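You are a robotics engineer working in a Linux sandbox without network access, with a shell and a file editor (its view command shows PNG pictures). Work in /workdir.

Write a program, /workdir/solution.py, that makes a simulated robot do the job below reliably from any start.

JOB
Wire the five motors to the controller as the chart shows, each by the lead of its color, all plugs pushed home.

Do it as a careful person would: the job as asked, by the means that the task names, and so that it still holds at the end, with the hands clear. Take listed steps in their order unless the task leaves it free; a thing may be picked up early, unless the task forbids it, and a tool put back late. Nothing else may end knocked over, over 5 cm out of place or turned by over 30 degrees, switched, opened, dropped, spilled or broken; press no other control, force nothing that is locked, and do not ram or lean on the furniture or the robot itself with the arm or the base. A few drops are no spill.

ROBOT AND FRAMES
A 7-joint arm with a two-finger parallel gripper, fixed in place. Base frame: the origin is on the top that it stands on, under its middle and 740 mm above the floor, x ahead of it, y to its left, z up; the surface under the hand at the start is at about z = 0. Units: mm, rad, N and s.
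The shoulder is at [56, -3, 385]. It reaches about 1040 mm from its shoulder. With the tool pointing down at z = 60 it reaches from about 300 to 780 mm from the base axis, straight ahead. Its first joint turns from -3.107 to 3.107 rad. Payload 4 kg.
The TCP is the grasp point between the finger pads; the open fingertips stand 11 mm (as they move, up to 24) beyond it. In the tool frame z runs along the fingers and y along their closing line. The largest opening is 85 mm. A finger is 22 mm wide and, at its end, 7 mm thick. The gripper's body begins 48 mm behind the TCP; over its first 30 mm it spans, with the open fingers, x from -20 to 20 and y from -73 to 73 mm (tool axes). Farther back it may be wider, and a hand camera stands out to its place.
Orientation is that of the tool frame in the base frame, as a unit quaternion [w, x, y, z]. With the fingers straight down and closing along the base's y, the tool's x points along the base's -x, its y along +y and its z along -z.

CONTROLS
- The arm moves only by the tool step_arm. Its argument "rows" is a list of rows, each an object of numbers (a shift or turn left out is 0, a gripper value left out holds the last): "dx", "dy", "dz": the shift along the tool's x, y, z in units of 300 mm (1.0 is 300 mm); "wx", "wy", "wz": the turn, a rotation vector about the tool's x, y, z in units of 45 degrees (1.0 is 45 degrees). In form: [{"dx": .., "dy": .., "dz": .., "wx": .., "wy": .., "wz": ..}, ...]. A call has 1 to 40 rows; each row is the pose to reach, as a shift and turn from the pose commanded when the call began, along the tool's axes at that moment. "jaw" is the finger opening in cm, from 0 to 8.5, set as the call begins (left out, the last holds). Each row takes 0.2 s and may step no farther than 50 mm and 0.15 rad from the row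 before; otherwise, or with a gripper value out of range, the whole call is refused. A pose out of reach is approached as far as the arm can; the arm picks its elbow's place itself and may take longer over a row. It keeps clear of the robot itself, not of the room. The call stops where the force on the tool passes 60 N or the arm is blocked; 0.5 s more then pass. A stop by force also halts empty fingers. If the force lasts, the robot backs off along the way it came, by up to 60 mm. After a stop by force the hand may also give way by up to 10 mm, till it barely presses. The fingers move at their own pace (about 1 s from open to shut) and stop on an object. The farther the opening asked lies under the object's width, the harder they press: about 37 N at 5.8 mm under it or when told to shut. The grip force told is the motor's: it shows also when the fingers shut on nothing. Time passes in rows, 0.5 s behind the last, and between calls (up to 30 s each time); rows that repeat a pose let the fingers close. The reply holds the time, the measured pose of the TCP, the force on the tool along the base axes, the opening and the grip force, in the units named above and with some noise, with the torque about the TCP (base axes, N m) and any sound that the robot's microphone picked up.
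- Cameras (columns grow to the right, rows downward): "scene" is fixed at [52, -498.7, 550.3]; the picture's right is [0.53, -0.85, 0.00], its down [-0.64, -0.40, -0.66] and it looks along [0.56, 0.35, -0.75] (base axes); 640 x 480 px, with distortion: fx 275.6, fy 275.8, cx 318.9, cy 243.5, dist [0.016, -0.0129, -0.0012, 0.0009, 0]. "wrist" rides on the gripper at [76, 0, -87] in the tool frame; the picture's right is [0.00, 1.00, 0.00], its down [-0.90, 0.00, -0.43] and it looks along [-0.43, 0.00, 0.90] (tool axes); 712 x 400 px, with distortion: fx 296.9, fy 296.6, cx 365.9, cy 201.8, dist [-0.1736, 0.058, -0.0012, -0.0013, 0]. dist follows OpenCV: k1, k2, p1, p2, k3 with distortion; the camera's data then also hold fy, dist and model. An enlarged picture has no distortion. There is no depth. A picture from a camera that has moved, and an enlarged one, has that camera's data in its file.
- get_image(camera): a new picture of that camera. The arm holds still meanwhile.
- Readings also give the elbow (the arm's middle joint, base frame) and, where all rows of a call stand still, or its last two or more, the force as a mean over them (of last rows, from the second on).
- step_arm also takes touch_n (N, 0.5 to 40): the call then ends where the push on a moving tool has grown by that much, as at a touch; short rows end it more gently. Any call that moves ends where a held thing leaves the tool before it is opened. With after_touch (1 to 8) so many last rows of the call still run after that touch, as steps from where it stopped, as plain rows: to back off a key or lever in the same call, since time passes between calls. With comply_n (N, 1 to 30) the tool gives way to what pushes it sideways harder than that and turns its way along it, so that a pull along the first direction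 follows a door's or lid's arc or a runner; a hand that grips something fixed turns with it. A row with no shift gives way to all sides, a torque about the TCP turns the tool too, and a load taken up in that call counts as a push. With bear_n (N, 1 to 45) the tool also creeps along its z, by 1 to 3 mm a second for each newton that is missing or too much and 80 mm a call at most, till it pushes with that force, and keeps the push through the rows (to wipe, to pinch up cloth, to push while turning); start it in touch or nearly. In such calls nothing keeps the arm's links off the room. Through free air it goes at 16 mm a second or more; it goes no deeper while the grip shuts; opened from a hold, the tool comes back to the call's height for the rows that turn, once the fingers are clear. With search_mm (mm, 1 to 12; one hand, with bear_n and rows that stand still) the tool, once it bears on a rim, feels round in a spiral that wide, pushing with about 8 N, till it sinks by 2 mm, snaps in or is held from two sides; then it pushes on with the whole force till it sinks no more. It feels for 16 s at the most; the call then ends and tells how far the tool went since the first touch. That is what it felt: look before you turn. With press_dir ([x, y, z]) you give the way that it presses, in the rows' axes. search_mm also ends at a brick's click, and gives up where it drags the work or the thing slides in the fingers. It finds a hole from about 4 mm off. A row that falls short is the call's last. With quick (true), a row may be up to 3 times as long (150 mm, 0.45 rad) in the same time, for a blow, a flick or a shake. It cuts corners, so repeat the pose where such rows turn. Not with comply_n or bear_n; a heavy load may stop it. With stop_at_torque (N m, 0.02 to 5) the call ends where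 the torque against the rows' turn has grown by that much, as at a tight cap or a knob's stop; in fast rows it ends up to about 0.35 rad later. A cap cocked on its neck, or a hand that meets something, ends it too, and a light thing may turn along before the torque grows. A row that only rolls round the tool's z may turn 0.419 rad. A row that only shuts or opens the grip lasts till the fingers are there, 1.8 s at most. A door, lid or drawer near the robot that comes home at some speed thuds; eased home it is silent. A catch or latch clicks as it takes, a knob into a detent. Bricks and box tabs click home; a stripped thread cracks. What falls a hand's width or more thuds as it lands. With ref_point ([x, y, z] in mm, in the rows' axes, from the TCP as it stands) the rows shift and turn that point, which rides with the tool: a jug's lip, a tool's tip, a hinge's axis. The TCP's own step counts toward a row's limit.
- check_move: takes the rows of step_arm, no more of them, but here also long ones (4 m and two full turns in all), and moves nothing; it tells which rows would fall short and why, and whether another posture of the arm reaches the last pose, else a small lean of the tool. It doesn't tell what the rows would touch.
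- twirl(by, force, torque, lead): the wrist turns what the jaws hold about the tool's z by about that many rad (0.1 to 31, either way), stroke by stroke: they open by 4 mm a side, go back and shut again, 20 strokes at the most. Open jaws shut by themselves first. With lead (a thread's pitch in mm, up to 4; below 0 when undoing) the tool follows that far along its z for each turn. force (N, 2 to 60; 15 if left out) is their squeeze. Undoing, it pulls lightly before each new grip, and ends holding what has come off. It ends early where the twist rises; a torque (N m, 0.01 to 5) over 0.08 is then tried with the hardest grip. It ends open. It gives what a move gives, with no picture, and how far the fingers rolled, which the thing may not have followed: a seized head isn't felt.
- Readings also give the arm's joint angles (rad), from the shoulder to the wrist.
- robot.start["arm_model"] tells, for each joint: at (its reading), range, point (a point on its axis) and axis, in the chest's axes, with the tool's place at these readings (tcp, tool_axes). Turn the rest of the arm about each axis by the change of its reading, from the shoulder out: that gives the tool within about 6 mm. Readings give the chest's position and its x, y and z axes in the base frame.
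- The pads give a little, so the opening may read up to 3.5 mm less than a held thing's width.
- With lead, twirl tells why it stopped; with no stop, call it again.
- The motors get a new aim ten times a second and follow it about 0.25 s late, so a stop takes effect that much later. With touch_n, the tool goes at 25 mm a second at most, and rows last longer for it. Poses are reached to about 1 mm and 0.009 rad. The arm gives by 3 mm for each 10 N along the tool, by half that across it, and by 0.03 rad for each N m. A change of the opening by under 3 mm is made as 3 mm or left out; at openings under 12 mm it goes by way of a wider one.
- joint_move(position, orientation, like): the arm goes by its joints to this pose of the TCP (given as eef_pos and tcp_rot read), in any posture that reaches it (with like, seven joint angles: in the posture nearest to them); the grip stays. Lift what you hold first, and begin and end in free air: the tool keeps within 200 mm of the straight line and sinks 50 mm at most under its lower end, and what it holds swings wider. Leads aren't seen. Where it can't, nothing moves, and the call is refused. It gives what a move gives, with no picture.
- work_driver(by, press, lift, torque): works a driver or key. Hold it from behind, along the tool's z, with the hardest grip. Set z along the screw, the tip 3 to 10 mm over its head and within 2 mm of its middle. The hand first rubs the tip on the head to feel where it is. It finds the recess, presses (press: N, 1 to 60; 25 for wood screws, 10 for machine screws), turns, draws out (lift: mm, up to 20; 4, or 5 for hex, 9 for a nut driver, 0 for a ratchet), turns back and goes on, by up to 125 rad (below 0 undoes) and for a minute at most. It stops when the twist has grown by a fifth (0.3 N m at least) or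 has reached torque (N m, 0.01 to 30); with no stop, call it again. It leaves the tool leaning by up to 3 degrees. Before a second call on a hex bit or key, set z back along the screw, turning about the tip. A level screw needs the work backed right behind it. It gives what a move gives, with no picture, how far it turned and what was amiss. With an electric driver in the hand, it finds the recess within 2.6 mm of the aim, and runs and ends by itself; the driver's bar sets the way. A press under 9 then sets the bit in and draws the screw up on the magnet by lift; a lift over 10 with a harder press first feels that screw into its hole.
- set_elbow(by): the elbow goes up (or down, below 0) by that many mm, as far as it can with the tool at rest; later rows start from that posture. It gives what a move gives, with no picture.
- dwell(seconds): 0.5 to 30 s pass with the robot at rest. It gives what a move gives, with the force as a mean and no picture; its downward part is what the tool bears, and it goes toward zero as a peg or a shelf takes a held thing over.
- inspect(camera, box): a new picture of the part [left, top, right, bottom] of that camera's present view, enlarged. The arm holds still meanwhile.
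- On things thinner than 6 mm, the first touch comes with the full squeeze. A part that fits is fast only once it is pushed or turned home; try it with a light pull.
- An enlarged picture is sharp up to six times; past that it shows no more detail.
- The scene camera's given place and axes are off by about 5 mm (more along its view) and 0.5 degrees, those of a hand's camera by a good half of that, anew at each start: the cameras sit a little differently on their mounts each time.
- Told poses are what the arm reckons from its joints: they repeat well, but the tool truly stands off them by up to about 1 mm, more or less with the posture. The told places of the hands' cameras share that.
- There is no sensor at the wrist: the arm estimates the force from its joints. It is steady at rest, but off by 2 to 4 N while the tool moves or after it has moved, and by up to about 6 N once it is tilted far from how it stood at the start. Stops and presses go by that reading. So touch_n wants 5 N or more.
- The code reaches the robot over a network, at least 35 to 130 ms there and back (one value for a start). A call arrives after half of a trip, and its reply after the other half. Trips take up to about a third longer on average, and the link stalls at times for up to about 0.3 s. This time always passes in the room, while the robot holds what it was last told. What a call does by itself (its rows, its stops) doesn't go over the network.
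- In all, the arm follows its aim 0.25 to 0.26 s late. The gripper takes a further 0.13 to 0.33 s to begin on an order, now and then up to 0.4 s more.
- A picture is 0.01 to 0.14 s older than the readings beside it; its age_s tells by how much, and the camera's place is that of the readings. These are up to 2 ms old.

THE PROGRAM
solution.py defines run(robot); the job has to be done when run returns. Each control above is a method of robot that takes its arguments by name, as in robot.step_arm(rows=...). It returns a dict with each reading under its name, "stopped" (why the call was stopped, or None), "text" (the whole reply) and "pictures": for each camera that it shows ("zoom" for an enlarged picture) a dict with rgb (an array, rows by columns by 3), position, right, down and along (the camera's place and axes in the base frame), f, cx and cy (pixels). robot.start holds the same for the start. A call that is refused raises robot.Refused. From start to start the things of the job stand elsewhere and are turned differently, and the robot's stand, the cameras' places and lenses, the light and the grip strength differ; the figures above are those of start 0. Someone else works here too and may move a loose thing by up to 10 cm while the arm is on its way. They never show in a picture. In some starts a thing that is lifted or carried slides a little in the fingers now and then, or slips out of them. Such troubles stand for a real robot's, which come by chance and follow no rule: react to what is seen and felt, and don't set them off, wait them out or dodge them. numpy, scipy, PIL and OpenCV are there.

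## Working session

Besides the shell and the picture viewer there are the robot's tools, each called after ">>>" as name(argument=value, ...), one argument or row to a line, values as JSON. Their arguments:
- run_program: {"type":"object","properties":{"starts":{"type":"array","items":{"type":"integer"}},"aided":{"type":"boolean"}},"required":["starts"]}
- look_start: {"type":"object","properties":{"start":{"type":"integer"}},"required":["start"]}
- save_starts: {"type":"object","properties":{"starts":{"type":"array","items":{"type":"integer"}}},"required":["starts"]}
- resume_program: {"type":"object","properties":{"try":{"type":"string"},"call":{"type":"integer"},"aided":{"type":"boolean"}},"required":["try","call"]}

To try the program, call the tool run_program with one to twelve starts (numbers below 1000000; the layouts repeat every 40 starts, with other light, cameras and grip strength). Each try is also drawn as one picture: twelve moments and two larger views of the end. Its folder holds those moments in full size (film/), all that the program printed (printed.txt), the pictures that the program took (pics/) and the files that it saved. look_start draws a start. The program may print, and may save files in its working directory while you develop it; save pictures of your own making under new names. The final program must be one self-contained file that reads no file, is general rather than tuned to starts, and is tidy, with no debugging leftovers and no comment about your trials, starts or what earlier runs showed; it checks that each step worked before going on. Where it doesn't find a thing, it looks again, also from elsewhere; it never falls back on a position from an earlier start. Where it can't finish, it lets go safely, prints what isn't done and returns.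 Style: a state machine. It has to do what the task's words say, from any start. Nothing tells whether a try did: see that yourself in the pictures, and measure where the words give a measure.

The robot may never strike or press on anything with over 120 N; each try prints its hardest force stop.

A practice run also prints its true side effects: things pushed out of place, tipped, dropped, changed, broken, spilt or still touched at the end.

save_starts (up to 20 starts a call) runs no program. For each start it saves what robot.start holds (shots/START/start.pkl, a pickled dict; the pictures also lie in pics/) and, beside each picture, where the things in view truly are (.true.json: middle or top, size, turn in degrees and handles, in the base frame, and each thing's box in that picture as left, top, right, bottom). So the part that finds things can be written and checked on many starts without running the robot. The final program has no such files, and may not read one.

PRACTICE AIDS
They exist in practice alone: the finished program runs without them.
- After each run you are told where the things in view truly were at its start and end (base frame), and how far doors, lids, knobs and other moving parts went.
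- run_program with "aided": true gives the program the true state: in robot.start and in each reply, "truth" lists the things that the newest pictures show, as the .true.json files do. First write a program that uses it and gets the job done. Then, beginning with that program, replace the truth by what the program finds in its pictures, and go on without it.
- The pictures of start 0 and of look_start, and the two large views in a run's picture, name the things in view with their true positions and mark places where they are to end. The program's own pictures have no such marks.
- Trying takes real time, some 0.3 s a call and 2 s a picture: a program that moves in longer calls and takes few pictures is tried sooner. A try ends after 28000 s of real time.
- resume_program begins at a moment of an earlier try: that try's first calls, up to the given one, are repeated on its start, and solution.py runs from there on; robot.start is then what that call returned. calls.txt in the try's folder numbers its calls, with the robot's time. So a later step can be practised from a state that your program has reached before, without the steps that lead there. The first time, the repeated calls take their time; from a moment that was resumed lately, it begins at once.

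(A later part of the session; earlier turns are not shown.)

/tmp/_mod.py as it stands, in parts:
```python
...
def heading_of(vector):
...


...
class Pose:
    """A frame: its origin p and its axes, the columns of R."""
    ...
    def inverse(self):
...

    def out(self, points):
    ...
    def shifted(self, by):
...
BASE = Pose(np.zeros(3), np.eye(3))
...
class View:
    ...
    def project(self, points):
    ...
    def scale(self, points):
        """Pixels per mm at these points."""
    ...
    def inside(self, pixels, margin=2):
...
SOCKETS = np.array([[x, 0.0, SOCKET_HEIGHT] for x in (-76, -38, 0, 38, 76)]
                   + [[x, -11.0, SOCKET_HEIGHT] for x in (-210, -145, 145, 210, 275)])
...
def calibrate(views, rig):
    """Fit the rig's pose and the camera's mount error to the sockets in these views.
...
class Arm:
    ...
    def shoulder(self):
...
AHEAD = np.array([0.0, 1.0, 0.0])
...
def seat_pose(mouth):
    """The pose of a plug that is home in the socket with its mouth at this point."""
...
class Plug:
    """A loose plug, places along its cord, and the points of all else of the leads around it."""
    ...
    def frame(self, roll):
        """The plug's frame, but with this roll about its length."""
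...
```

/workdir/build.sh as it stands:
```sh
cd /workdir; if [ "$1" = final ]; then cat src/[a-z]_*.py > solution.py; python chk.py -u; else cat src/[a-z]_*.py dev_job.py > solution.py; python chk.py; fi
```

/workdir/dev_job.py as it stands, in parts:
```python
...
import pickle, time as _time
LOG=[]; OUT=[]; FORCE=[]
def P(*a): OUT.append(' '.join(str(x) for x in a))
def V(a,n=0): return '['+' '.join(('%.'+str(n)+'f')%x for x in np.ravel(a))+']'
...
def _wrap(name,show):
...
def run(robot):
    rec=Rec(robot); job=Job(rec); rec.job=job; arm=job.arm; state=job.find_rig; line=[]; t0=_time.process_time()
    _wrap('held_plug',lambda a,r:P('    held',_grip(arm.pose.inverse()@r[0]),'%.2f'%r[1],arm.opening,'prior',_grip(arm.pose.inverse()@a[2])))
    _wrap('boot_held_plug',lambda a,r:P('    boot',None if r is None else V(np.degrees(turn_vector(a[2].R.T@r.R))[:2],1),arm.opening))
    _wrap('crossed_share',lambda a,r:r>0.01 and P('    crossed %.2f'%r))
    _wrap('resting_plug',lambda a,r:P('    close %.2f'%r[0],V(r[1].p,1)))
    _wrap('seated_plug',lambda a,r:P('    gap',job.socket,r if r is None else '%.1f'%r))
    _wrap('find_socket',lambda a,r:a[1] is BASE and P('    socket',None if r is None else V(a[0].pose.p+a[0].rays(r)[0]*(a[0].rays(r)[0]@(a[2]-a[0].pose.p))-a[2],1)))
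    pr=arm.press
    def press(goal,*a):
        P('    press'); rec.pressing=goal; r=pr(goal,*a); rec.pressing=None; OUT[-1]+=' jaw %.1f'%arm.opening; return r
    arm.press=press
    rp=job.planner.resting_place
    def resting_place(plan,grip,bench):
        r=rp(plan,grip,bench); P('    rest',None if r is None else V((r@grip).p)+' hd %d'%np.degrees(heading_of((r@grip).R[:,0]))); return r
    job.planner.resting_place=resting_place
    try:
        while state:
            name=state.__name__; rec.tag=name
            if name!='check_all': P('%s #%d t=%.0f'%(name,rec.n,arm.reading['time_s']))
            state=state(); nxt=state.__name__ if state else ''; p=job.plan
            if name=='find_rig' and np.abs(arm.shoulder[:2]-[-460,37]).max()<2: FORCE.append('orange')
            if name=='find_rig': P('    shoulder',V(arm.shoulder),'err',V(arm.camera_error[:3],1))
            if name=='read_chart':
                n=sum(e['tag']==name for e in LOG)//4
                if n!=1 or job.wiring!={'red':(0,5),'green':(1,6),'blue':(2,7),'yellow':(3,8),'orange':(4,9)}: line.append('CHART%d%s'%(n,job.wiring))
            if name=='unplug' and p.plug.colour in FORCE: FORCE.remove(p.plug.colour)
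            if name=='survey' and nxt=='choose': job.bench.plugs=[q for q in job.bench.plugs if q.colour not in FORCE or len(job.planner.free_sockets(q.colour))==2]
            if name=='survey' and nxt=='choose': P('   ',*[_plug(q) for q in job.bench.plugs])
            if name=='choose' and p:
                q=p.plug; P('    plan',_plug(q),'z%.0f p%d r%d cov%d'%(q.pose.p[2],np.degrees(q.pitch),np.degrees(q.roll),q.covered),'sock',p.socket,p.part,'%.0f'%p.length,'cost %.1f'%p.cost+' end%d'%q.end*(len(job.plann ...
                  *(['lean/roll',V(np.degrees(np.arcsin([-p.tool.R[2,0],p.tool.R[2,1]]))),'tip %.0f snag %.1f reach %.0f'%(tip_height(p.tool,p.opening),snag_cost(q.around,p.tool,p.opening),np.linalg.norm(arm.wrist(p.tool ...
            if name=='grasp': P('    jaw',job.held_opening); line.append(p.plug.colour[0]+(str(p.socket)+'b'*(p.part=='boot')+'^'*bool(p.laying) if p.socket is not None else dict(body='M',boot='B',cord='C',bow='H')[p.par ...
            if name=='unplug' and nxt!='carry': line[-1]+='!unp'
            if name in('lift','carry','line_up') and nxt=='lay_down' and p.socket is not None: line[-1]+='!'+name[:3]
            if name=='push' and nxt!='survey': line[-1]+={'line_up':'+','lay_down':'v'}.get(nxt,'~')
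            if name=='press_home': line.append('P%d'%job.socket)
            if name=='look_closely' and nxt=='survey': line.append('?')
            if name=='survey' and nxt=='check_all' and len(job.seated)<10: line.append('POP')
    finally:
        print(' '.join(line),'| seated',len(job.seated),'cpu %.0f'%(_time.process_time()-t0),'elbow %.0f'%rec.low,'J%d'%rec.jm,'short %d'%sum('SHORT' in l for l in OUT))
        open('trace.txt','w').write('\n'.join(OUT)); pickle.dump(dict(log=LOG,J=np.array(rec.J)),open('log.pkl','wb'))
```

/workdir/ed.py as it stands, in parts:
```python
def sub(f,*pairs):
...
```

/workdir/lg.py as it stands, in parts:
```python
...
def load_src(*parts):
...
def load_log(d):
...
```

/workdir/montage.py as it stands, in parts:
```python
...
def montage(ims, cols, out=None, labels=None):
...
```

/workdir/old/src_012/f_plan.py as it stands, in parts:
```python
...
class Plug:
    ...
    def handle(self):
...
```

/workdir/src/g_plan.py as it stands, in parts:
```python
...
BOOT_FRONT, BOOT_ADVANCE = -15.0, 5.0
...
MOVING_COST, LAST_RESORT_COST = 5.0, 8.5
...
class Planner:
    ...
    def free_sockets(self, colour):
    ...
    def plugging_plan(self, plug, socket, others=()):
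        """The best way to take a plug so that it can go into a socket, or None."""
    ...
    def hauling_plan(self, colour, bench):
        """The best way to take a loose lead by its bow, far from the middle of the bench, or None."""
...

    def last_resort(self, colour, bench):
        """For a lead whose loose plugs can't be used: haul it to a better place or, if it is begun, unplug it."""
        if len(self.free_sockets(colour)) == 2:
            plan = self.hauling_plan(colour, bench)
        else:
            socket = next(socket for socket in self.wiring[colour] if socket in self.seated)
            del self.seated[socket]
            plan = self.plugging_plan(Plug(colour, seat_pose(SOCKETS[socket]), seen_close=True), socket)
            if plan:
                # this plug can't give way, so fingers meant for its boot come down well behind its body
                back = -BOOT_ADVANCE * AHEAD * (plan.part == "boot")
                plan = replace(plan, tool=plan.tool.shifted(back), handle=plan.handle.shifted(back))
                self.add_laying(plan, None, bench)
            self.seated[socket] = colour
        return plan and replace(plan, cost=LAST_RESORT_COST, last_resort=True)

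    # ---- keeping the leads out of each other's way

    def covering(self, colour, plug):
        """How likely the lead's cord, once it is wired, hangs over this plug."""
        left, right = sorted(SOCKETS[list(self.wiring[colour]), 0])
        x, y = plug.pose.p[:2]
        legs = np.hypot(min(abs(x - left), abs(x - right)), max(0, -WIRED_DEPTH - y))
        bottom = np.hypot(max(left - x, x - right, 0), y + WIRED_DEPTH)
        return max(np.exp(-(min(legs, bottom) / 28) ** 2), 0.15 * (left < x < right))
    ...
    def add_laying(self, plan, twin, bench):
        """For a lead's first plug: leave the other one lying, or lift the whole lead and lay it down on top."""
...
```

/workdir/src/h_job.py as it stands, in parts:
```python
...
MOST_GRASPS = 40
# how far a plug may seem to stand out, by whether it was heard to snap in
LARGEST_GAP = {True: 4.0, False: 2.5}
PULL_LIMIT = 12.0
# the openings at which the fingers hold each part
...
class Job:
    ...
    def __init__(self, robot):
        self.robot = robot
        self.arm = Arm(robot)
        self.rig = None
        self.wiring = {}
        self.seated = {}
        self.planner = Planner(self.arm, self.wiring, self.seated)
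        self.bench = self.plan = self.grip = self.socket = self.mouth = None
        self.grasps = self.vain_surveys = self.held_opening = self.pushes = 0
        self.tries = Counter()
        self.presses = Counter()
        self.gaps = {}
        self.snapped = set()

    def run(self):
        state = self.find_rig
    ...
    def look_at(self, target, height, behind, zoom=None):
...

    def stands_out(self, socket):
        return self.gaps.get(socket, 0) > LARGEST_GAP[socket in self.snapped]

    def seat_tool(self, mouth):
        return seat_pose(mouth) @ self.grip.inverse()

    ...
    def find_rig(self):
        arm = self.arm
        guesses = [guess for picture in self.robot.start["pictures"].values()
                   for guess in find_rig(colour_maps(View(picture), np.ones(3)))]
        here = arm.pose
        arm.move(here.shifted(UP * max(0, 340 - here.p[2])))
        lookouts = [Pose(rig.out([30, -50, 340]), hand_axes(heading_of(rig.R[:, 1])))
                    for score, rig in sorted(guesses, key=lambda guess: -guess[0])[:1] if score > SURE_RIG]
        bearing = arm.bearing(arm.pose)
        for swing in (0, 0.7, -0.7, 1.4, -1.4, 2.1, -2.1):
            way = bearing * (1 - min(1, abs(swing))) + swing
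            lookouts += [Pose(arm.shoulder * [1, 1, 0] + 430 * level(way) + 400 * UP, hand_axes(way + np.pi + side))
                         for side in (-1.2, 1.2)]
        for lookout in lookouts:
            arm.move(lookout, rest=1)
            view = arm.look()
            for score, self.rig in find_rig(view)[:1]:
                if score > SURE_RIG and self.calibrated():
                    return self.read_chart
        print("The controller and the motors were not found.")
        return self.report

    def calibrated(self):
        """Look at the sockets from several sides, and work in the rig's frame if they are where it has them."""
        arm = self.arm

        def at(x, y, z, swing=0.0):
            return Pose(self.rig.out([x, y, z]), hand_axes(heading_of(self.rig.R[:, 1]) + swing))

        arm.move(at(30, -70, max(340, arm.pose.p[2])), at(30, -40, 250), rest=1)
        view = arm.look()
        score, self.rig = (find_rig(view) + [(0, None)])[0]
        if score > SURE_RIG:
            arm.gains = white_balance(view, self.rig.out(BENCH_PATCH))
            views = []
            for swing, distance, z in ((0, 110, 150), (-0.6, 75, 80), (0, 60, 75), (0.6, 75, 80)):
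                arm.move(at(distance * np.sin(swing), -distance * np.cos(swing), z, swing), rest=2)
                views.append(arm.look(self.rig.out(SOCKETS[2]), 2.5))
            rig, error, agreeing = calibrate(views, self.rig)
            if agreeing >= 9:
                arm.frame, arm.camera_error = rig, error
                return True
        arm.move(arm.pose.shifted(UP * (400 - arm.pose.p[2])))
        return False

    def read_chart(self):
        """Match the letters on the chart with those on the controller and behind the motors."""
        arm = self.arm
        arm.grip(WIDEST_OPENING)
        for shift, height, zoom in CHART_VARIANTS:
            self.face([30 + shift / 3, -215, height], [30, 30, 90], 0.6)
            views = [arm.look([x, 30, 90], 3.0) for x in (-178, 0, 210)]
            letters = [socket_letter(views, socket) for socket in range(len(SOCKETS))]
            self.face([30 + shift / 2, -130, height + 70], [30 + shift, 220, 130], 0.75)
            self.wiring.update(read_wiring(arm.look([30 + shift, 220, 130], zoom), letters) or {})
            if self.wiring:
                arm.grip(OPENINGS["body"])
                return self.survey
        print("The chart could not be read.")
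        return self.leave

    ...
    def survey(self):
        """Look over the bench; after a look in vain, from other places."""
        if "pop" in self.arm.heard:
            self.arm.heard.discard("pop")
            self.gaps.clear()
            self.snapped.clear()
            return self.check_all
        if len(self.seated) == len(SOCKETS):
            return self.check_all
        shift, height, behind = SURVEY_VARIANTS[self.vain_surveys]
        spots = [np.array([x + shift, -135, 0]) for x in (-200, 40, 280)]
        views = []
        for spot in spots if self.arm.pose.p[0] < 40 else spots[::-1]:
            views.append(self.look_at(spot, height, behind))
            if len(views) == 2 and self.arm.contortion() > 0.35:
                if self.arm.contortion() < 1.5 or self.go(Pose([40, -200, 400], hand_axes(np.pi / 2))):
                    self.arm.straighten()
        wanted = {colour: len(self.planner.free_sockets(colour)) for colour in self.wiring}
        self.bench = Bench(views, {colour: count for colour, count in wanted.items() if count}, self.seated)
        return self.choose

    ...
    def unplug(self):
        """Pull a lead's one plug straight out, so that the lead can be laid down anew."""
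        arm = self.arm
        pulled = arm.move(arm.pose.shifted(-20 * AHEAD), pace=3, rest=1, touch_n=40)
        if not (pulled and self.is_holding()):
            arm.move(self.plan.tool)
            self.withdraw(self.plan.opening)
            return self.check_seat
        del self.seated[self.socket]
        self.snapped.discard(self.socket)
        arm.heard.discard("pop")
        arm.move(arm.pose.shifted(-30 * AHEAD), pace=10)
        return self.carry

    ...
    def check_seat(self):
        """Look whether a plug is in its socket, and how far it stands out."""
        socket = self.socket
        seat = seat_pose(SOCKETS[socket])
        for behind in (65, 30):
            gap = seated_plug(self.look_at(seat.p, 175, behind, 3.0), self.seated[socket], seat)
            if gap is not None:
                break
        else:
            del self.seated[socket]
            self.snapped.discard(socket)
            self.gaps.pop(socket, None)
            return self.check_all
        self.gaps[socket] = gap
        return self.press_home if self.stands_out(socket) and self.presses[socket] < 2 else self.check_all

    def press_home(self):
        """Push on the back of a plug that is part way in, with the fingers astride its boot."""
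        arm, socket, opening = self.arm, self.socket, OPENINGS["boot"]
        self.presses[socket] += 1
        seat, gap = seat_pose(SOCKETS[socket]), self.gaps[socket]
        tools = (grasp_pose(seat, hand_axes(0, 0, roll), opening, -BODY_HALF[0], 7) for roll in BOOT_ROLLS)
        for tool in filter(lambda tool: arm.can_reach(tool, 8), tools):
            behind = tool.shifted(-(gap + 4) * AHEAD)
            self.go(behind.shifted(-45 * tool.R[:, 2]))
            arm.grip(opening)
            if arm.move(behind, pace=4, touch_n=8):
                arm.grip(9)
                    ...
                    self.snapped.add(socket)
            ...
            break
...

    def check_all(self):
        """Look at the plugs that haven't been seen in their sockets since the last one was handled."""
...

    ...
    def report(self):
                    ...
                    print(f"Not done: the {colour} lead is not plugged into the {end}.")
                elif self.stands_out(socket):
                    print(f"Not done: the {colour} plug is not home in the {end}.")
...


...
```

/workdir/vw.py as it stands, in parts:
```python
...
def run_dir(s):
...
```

View /workdir/v/w.png

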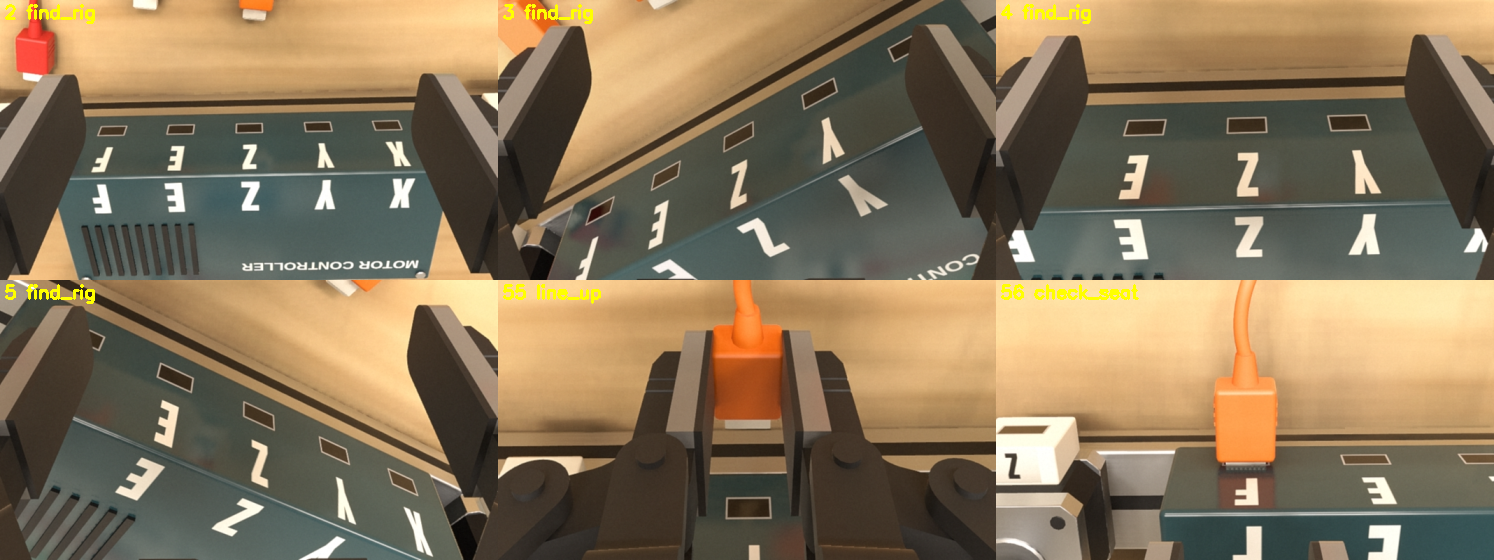

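```bash
cd /workdir && python - <<'E'
from ed import sub
sub('g_plan.py', ("    def last_resort(self, colour, bench):", "    # ---- keeping the leads out"), '''    def unplugging_plan(self, socket, gap=0.0):
        """The best way to take a plug that is in a socket so that it can go in again, or None."""
        colour = self.seated.pop(socket)
        plan = self.plugging_plan(Plug(colour, seat_pose(SOCKETS[socket] - gap * AHEAD), seen_close=True), socket)
        self.seated[socket] = colour
        if plan and plan.part == "boot":
            # this plug can't give way, so the fingers come down well behind its body
            back = -BOOT_ADVANCE * AHEAD
            return replace(plan, tool=plan.tool.shifted(back), handle=plan.handle.shifted(back))
        return plan

    def last_resort(self, colour, bench):
        """For a lead whose loose plugs can't be used: haul it to a better place or, if it is begun, unplug it."""
        if len(self.free_sockets(colour)) == 2:
            plan = self.hauling_plan(colour, bench)
        else:
            plan = self.unplugging_plan(next(socket for socket in self.wiring[colour] if socket in self.seated))
            if plan:
                self.add_laying(plan, None, bench)
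        return plan and replace(plan, cost=LAST_RESORT_COST, last_resort=True)

''')
sub('h_job.py',
('# how far a plug may seem to stand out', 'PULL_LIMIT ='), '''MOST_REMEDIES = 8
# how far a plug that snapped in may seem to stand out, before and after one was heard to come loose
LARGEST_GAPS = (3.0, 1.5)
''',
"        self.presses = Counter()\n", "        self.remedies = Counter()\n",
"        self.snapped = set()\n", "        self.snapped = set()\n        self.largest_gap = LARGEST_GAPS[0]\n",
"        self.rig = None\n", "        self.rig = None\n        self.socket_views = []\n",
("    def stands_out(self, socket):", "    def seat_tool"), '''    def is_home(self, socket):
        return socket in self.snapped and self.gaps.get(socket, 0) < self.largest_gap

''',
"""self.calibrated():
                    return self.read_chart""", """self.calibrated():
                    return self.align""",
"            views = []\n            for swing, distance, z", "            views = self.socket_views = []\n            for swing, distance, z",
"    def read_chart(self):", '''    def align(self):
        """Look at the motors' sockets at both ends of the rail, which settles its heading."""
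        arm = self.arm
        for view in self.socket_views:
            view.told = arm.frame.inverse() @ view.told
        ends = [self.look_at(motors.mean(0), 150, 150, 2.3) for motors in (SOCKETS[5:7], SOCKETS[7:])]
        correction, error, agreeing = calibrate(self.socket_views + ends, BASE)
        if agreeing >= 9:
            arm.frame, arm.camera_error = arm.frame @ correction, error
        return self.read_chart

    def read_chart(self):''',
"""            self.gaps.clear()
            self.snapped.clear()
""", """            self.gaps.clear()
            self.largest_gap = LARGEST_GAPS[1]
""",
"        return self.press_home if self.stands_out(socket) and self.presses[socket] < 2 else self.check_all\n",
"""        if self.is_home(socket) or self.remedies[socket] >= (1 if socket in self.snapped else MOST_REMEDIES):
            return self.check_all
        self.remedies[socket] += 1
        return self.press_home if self.remedies[socket] % 3 else self.begin_anew
""",
"        self.presses[socket] += 1\n", "",
"    def check_all(self):", '''    def begin_anew(self):
        """Set about pulling out a plug that won't go home, to put it in afresh."""
        self.plan = self.planner.unplugging_plan(self.socket, self.gaps[self.socket])
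        return self.grasp if self.plan else self.check_seat

    def check_all(self):''',
"elif self.stands_out(socket):", "elif not self.is_home(socket):",
'''Pull a lead's one plug straight out, so that the lead can be laid down anew.''', 'Pull a plug straight out of its socket.')
s=open('dev_job.py').read()
s=s.replace("            if name=='find_rig' and np.abs(arm.shoulder[:2]-[-460,37]).max()<2: FORCE.append('orange')\n","")
s=s.replace("if name=='find_rig': P('    shoulder',V(arm.shoulder),'err',V(arm.camera_error[:3],1))","if name in('find_rig','align'): P('    shoulder',V(arm.shoulder,1),'err',V(arm.camera_error[:3],1),V(arm.camera_error[3:]*1000,1),'frame',V(arm.frame.p,1),'%.4f'%heading_of(arm.frame.R[:,0]))")
s=s.replace("    pr=arm.press\n","    _wrap('calibrate',lambda a,r:P('    agreeing',r[2]))\n    pr=arm.press\n")
s=s.replace("'| seated',len(job.seated),","'| seated',len(job.seated),'snapped',len(job.snapped),'gaps %.1f..%.1f'%(min(job.gaps.values(),default=9),max(job.gaps.values(),default=9)),")
s=s.replace("            if name=='press_home':","            if name=='align' and STOP_AFTER_ALIGN: print(*[l for l in OUT if 'shoulder' in l or 'agreeing' in l],sep='\\n'); break\n            if name=='press_home':")
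s=s.replace("FORCE=[]","FORCE=[]; STOP_AFTER_ALIGN=True")
open('dev_job.py','w').write(s)
E
cat ed.py; sh build.sh
```

```text
def sub(f,*pairs):
    f='/workdir/'+(f if '/' in f or f.startswith('dev') else 'src/'+f); s=open(f).read()
    for a,b in zip(pairs[::2],pairs[1::2]):
        if isinstance(a,tuple):
            i=s.index(a[0]); j=s.index(a[1],i) if a[1] else len(s); s=s[:i]+b+s[j:]
        else:
            assert s.count(a)==1,(f,s.count(a),a[:80]); s=s.replace(a,b)
    open(f,'w').write(s)
ok 1941 lines
```

>>> run_program(
  starts=[19,21,18,2,1],
)

```text
start 19: the program ran to its end; ended at 28 s after 18 calls; force stops 0; side effects: none; picture: runs/027_start19/film.png
truly, at the start (base frame, mm): red motor lead middle [654.0, -214.0, 3.0]; red plug middle [643.0, -121.0, 6.0], turned -12.0 degrees; red plug middle [701.0, -133.0, 6.0], turned -12.0 degrees; green motor lead middle [381.0, -269.0, 3.0]; green plug middle [352.0, -180.0, 6.0], turned -1.0 degrees; green plug middle [412.0, -181.0, 6.0], turned -1.0 degrees; blue motor lead middle [955.0, -129.0, 3.0]; blue plug middle [879.0, -73.0, 6.0], turned 35.0 degrees; blue plug middle [928.0, -39.0, 6.0], turned 35.0 degrees; yellow motor lead middle [283.0, -223.0, 3.0]; yellow plug middle [244.0, -147.0, 6.0], turned 20.0 degrees; yellow plug middle [301.0, -126.0, 6.0], turned 20.0 degrees; orange motor lead middle [531.0, -251.0, 3.0]; orange plug middle [513.0, -159.0, 6.0], turned -8.0 degrees; orange plug middle [573.0, -167.0, 6.0], turned -8.0 degrees; wiring chart middle [467.0, 205.0, 133.0], turned -15.0 degrees
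truly, at the end (base frame, mm): red motor lead middle [654.0, -214.0, 3.0]; red plug middle [643.0, -121.0, 6.0], turned -12.0 degrees; red plug middle [701.0, -133.0, 6.0], turned -12.0 degrees; green motor lead middle [381.0, -269.0, 3.0]; green plug middle [352.0, -180.0, 6.0], turned -1.0 degrees; green plug middle [412.0, -181.0, 6.0], turned -1.0 degrees; blue motor lead middle [955.0, -129.0, 3.0]; blue plug middle [879.0, -73.0, 6.0], turned 35.0 degrees; blue plug middle [928.0, -39.0, 6.0], turned 35.0 degrees; yellow motor lead middle [283.0, -223.0, 3.0]; yellow plug middle [244.0, -147.0, 6.0], turned 20.0 degrees; yellow plug middle [301.0, -126.0, 6.0], turned 20.0 degrees; orange motor lead middle [531.0, -251.0, 3.0]; orange plug middle [513.0, -159.0, 6.0], turned -8.0 degrees; orange plug middle [573.0, -167.0, 6.0], turned -8.0 degrees
    agreeing 16
    shoulder [-460.0 84.5 384.9] err [-0.3 -2.3 3.1] [2.1 4.7 5.9] frame [519.5 -87.0 0.0] -0.0055
    agreeing 19
    shoulder [-459.2 89.3 384.8] err [-0.9 -2.4 3.1] [1.7 4.9 -1.7] frame [519.6 -87.0 0.1] 0.0050
 | seated 0 snapped 0 gaps 9.0..9.0 cpu 4 elbow 509 J0 short 0

start 21: the program ran to its end; ended at 22 s after 17 calls; force stops 0; side effects: none; picture: runs/027_start21/film.png
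truly, at the start (base frame, mm): red motor lead middle [625.0, -268.0, 2.0]; red plug middle [656.0, -179.0, 6.0], turned -38.0 degrees; red plug middle [703.0, -216.0, 6.0], turned -38.0 degrees; green motor lead middle [333.0, -186.0, 3.0]; green plug middle [327.0, -92.0, 6.0], turned -15.0 degrees; green plug middle [385.0, -107.0, 6.0], turned -15.0 degrees; blue motor lead middle [834.0, -187.0, 3.0]; blue plug middle [861.0, -97.0, 6.0], turned -35.0 degrees; blue plug middle [910.0, -132.0, 6.0], turned -35.0 degrees; yellow motor lead middle [171.0, -156.0, 3.0]; yellow plug middle [179.0, -62.0, 6.0], turned -24.0 degrees; yellow plug middle [234.0, -87.0, 6.0], turned -24.0 degrees; orange motor lead middle [486.0, -232.0, 3.0]; orange plug middle [487.0, -138.0, 6.0], turned -19.0 degrees; orange plug middle [544.0, -158.0, 6.0], turned -19.0 degrees
truly, at the end (base frame, mm): red motor lead middle [625.0, -268.0, 2.0]; red plug middle [656.0, -179.0, 6.0], turned -38.0 degrees; red plug middle [703.0, -216.0, 6.0], turned -38.0 degrees; green motor lead middle [333.0, -186.0, 3.0]; green plug middle [327.0, -92.0, 6.0], turned -15.0 degrees; green plug middle [385.0, -107.0, 6.0], turned -15.0 degrees; blue motor lead middle [834.0, -187.0, 3.0]; blue plug middle [861.0, -97.0, 6.0], turned -35.0 degrees; blue plug middle [910.0, -132.0, 6.0], turned -35.0 degrees; yellow motor lead middle [171.0, -156.0, 3.0]; yellow plug middle [179.0, -62.0, 6.0], turned -24.0 degrees; yellow plug middle [234.0, -87.0, 6.0], turned -24.0 degrees; orange motor lead middle [486.0, -232.0, 3.0]; orange plug middle [487.0, -138.0, 6.0], turned -19.0 degrees; orange plug middle [544.0, -158.0, 6.0], turned -19.0 degrees; wiring chart middle [522.0, 258.0, 133.0],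 turned 6.0 degrees
    agreeing 16
    shoulder [-460.1 37.2 384.9] err [-1.3 -4.1 -6.1] [1.3 -2.2 4.8] frame [520.1 -34.6 -0.0] 0.0058
    agreeing 19
    shoulder [-460.3 35.0 385.0] err [-0.9 -4.1 -6.1] [1.1 -2.5 8.5] frame [520.1 -34.6 -0.1] 0.0011
 | seated 0 snapped 0 gaps 9.0..9.0 cpu 4 elbow 527 J0 short 0

start 18: the program ran to its end; ended at 27 s after 18 calls; force stops 0; side effects: none; picture: runs/027_start18/film.png
truly, at the start (base frame, mm): red motor lead middle [409.0, 204.0, 3.0]; red plug middle [467.0, 130.0, 6.0], turned -160.0 degrees; red plug middle [410.0, 110.0, 6.0], turned -160.0 degrees; green motor lead middle [635.0, 188.0, 3.0]; green plug middle [675.0, 103.0, 6.0], turned -174.0 degrees; green plug middle [615.0, 96.0, 6.0], turned -174.0 degrees; blue motor lead middle [208.0, 177.0, 3.0]; blue plug middle [223.0, 85.0, 6.0], turned 171.0 degrees; blue plug middle [164.0, 94.0, 6.0], turned 171.0 degrees; yellow motor lead middle [854.0, 148.0, 3.0]; yellow plug middle [929.0, 92.0, 6.0], turned -146.0 degrees; yellow plug middle [879.0, 58.0, 6.0], turned -146.0 degrees; orange motor lead middle [520.0, 154.0, 3.0]; orange plug middle [546.0, 69.0, 6.0], turned -171.0 degrees; orange plug middle [487.0, 59.0, 6.0], turned -171.0 degrees; wiring chart middle [559.0, -165.0, 133.0], turned 175.0 degrees
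truly, at the end (base frame, mm): red motor lead middle [409.0, 204.0, 3.0]; red plug middle [467.0, 130.0, 6.0], turned -160.0 degrees; red plug middle [410.0, 110.0, 6.0], turned -160.0 degrees; green motor lead middle [635.0, 188.0, 3.0]; green plug middle [675.0, 103.0, 6.0], turned -174.0 degrees; green plug middle [615.0, 96.0, 6.0], turned -174.0 degrees; blue motor lead middle [208.0, 177.0, 3.0]; blue plug middle [223.0, 85.0, 6.0], turned 171.0 degrees; blue plug middle [164.0, 94.0, 6.0], turned 171.0 degrees; yellow motor lead middle [854.0, 148.0, 3.0]; yellow plug middle [929.0, 92.0, 6.0], turned -146.0 degrees; yellow plug middle [879.0, 58.0, 6.0], turned -146.0 degrees; orange motor lead middle [520.0, 154.0, 3.0]; orange plug middle [546.0, 69.0, 6.0], turned -171.0 degrees; orange plug middle [487.0, 59.0, 6.0], turned -171.0 degrees; wiring chart middle [559.0, -165.0, 133.0], turned 175.0 degrees
    agreeing 16
    shoulder [519.6 37.0 384.9] err [1.1 2.8 -0.5] [4.2 3.3 4.7] frame [579.7 34.0 -0.1] 3.1358
    agreeing 21
    shoulder [519.8 33.8 385.0] err [0.7 2.9 -0.4] [4.4 3.5 0.0] frame [579.7 34.0 -0.2] -3.1412
 | seated 0 snapped 0 gaps 9.0..9.0 cpu 4 elbow 491 J0 short 0

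start 2: the program ran to its end; ended at 28 s after 18 calls; force stops 0; side effects: none; picture: runs/027_start2/film.png
truly, at the start (base frame, mm): red motor lead middle [550.0, 343.0, 4.0]; red plug middle [488.0, 412.0, 6.0], turned 24.0 degrees; red plug middle [542.0, 437.0, 6.0], turned 23.0 degrees; green motor lead middle [399.0, 124.0, 3.0]; green plug middle [345.0, 200.0, 6.0], turned 16.0 degrees; green plug middle [403.0, 218.0, 6.0], turned 16.0 degrees; blue motor lead middle [676.0, 455.0, 3.0]; blue plug middle [608.0, 519.0, 6.0], turned 28.0 degrees; blue plug middle [661.0, 547.0, 6.0], turned 28.0 degrees; yellow motor lead middle [359.0, 53.0, 4.0]; yellow plug middle [279.0, 104.0, 6.0], turned 39.0 degrees; yellow plug middle [327.0, 140.0, 6.0], turned 39.0 degrees; orange motor lead middle [510.0, 292.0, 3.0]; orange plug middle [420.0, 311.0, 6.0], turned 59.0 degrees; orange plug middle [447.0, 363.0, 7.0], turned 58.0 degrees; wiring chart middle [311.0, 536.0, 133.0], turned 36.0 degrees
truly, at the end (base frame, mm): red motor lead middle [550.0, 343.0, 4.0]; red plug middle [488.0, 412.0, 6.0], turned 24.0 degrees; red plug middle [542.0, 437.0, 6.0], turned 23.0 degrees; green motor lead middle [399.0, 124.0, 3.0]; green plug middle [345.0, 200.0, 6.0], turned 16.0 degrees; green plug middle [403.0, 218.0, 6.0], turned 16.0 degrees; blue motor lead middle [676.0, 455.0, 3.0]; blue plug middle [608.0, 519.0, 6.0], turned 28.0 degrees; blue plug middle [661.0, 547.0, 6.0], turned 28.0 degrees; yellow motor lead middle [359.0, 53.0, 4.0]; yellow plug middle [279.0, 104.0, 6.0], turned 39.0 degrees; yellow plug middle [327.0, 140.0, 6.0], turned 39.0 degrees; orange motor lead middle [510.0, 292.0, 3.0]; orange plug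 middle [420.0, 311.0, 6.0], turned 59.0 degrees; orange plug middle [447.0, 363.0, 7.0], turned 58.0 degrees; wiring chart middle [311.0, 536.0, 133.0], turned 36.0 degrees
    agreeing 16
    shoulder [-477.1 -5.0 384.9] err [-0.4 -1.5 -1.2] [0.5 0.7 -2.5] frame [392.1 342.6 -0.0] 0.7906
    agreeing 21
    shoulder [-477.1 -7.1 384.9] err [-0.1 -1.6 -1.3] [0.3 0.5 0.8] frame [392.1 342.6 -0.0] 0.7861
 | seated 0 snapped 0 gaps 9.0..9.0 cpu 4 elbow 519 J0 short 0

start 1: the program ran to its end; ended at 22 s after 17 calls; force stops 0; side effects: none; picture: runs/027_start1/film.png
truly, at the start (base frame, mm): red motor lead middle [450.0, 37.0, 4.0]; red plug middle [522.0, -23.0, 6.0], turned -148.0 degrees; red plug middle [471.0, -55.0, 6.0], turned -148.0 degrees; green motor lead middle [746.0, 65.0, 3.0]; green plug middle [740.0, -27.0, 6.0], turned 146.0 degrees; green plug middle [690.0, 7.0, 6.0], turned 146.0 degrees; blue motor lead middle [365.0, 43.0, 4.0]; blue plug middle [356.0, -52.0, 7.0], turned 156.0 degrees; blue plug middle [301.0, -26.0, 6.0], turned 156.0 degrees; yellow motor lead middle [793.0, 141.0, 0.0]; yellow plug middle [830.0, 54.0, 6.0], turned -175.0 degrees; yellow plug middle [770.0, 50.0, 6.0], turned -175.0 degrees; orange motor lead middle [622.0, -2.0, 3.0]; orange plug middle [677.0, -82.0, 6.0], turned -170.0 degrees; orange plug middle [618.0, -93.0, 6.0], turned -170.0 degrees
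truly, at the end (base frame, mm): red motor lead middle [450.0, 37.0, 4.0]; red plug middle [522.0, -23.0, 6.0], turned -148.0 degrees; red plug middle [471.0, -55.0, 6.0], turned -148.0 degrees; green motor lead middle [746.0, 65.0, 3.0]; green plug middle [740.0, -27.0, 6.0], turned 146.0 degrees; green plug middle [690.0, 7.0, 6.0], turned 146.0 degrees; blue motor lead middle [365.0, 43.0, 4.0]; blue plug middle [356.0, -52.0, 7.0], turned 156.0 degrees; blue plug middle [301.0, -26.0, 6.0], turned 156.0 degrees; yellow motor lead middle [793.0, 141.0, 0.0]; yellow plug middle [830.0, 54.0, 6.0], turned -175.0 degrees; yellow plug middle [770.0, 50.0, 6.0], turned -175.0 degrees; orange motor lead middle [622.0, -2.0, 3.0]; orange plug middle [677.0, -82.0, 6.0], turned -170.0 degrees; orange plug middle [618.0, -93.0, 6.0], turned -170.0 degrees; wiring chart middle [709.0, -371.0, 133.0], turned -173.0 degrees
    agreeing 16
    shoulder [568.9 -116.7 384.6] err [2.0 -0.8 2.9] [1.0 0.7 -2.5] frame [629.3 -114.5 0.1] -3.1380
    agreeing 20
    shoulder [569.4 -114.4 383.9] err [2.1 -0.5 2.2] [1.2 0.8 0.4] frame [629.3 -114.5 0.8] 3.1413
 | seated 0 snapped 0 gaps 9.0..9.0 cpu 4 elbow 505 J0 short 0
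```

```bash
cd /workdir && cat > t_al.py <<'E'
import sys
from lg import *
from vw import run_dir
from montage import montage
G=load_src('a','b','c'); Pose=G['Pose']; S=G['SOCKETS']
ims=[];lab=[]
for r in sys.argv[1:]:
    L=load_log(run_dir(r))['log']
    al=[i for i,e in enumerate(L) if e['tag']=='align']; fr=Pose(*L[al[0]]['frame'])
    views=[G['View'](L[i]['pic'],np.zeros(6),fr) for i in range(al[0]-4,al[-1]+1)]
    rig,err,n=G['calibrate'](views,G['BASE']); print(r,n,rig.p.round(1),'%.4f'%G['heading_of']((fr@rig).R[:,0]),err.round(4))
    for k,v in enumerate(views):
        im=v.rgb[...,::-1].copy(); out=[]
        for j,s in enumerate(S):
            p=v.project(rig.out(s))
            if v.inside(p,20):
                q=G['find_socket'](v,rig,s,3); cv2.circle(im,tuple(int(x) for x in p),3,(0,0,255),-1)
                out.append('%d:%s'%(j,None if q is None else ((q-p)/v.scale(rig.out(s))).round(1)))
        print('  ',k,*out)
        if k>=4: ims.append(im); lab.append(r)
montage(ims,2,'v/w.png',lab)
E
python t_al.py 027_start19 027_start21 027_start1
```

```text
027_start19 19 [0.1 0.  0. ] 0.0050 [-0.9417 -2.4027  3.1014  0.0017  0.0049 -0.0017]
   0 0:[ 0.1 -0. ] 1:[ 0.1 -0. ] 2:[ 0.1 -0. ] 3:[ 0.1 -0. ] 4:[ 0.1 -0.1]
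   1 0:None 1:[ 0.1 -0.1] 2:[-0.  -0.1] 3:[-0.2  0. ] 4:[-0.4  0.1]
   2 0:None 1:[0.1 0. ] 2:[ 0.1 -0. ] 3:[ 0.1 -0. ] 4:None
   3 0:[-0.3 -0.1] 1:[-0.1 -0.1] 2:[-0.  -0.1] 3:[ 0.1 -0.1] 4:None
   4 0:None 5:[1.  0.4] 6:[1.2 0.2]
   5 7:[-0.6  0. ] 8:[-0.5  0.2] 9:[-0.5  0.3]
027_start21 19 [ 0.  -0.  -0.1] 0.0011 [-0.9066 -4.1367 -6.055   0.0011 -0.0025  0.0085]
   0 0:[0.1 0. ] 1:[ 0. -0.] 2:[-0.  0.] 3:[-0.  0.] 4:[-0.1  0.1]
   1 0:None 1:[ 0. -0.] 2:[ 0.  -0.1] 3:[ 0.  -0.1] 4:[ 0.1 -0.1]
   2 0:None 1:[-0.   0.1] 2:[-0.   0.1] 3:[-0.  0.] 4:None
   3 0:[ 0.1 -0. ] 1:[ 0.1 -0. ] 2:[ 0.1 -0. ] 3:[ 0. -0.] 4:None
   4 0:None 5:[-0.1  0.1] 6:[-0.1  0.1]
   5 7:None 8:[-0.2  0. ] 9:None
027_start1 20 [-0.   0.   0.7] 3.1413 [ 2.1494 -0.4604  2.2202  0.0012  0.0008  0.0004]
   0 0:[ 0. -0.] 1:[-0. -0.] 2:[-0.  0.] 3:[-0.  0.] 4:[0. 0.]
   1 0:None 1:[-0.1  0. ] 2:[-0.1  0.1] 3:[-0.1  0.1] 4:[-0.   0.1]
   2 0:None 1:[0.2 0. ] 2:[0.2 0. ] 3:[0.2 0. ] 4:None
   3 0:[-0. -0.] 1:[-0.1 -0. ] 2:[-0.1 -0. ] 3:[-0.2 -0. ] 4:None
   4 0:None 5:[ 0.1 -0.1] 6:[ 0.1 -0. ]
   5 7:None 8:[-0.  -0.1] 9:[ 0.1 -0. ]
```

View /workdir/v/w.png

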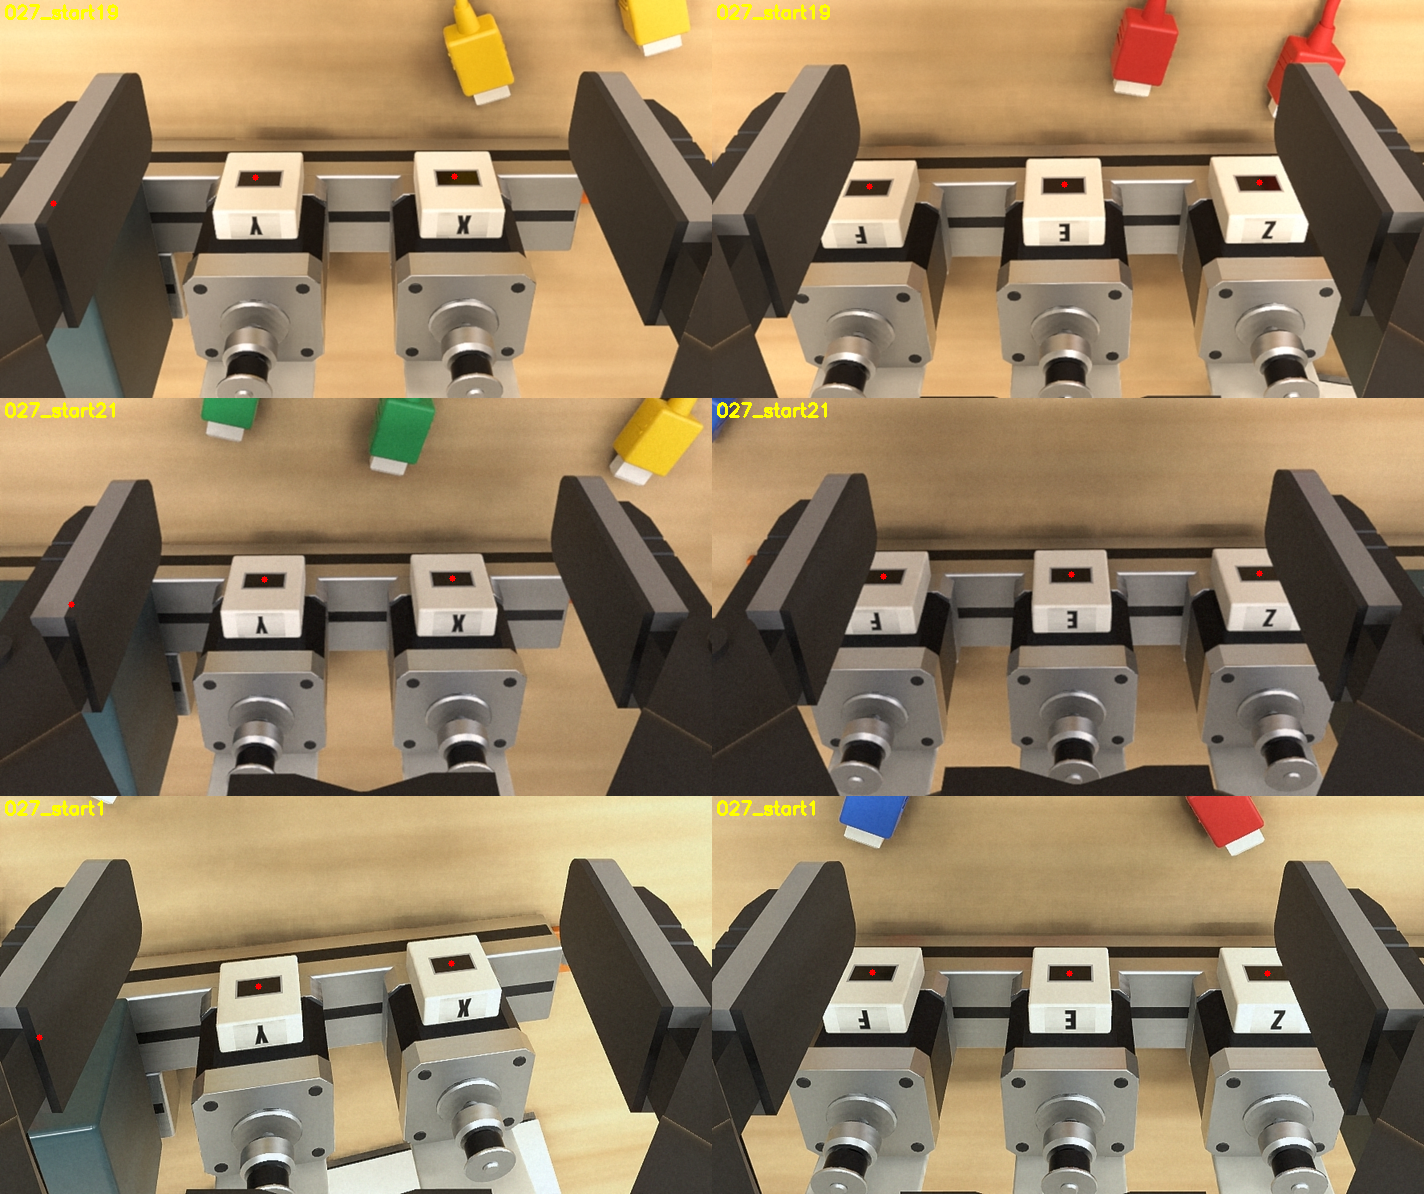

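```bash
cd /workdir && python - <<'E'
s=open('dev_job.py').read()
s=s.replace("STOP_AFTER_ALIGN=True","STOP_AFTER_ALIGN=False")
open('dev_job.py','w').write(s)
E
sh build.sh; cp -r src old/src_028
```

```text
ok 1941 lines
```

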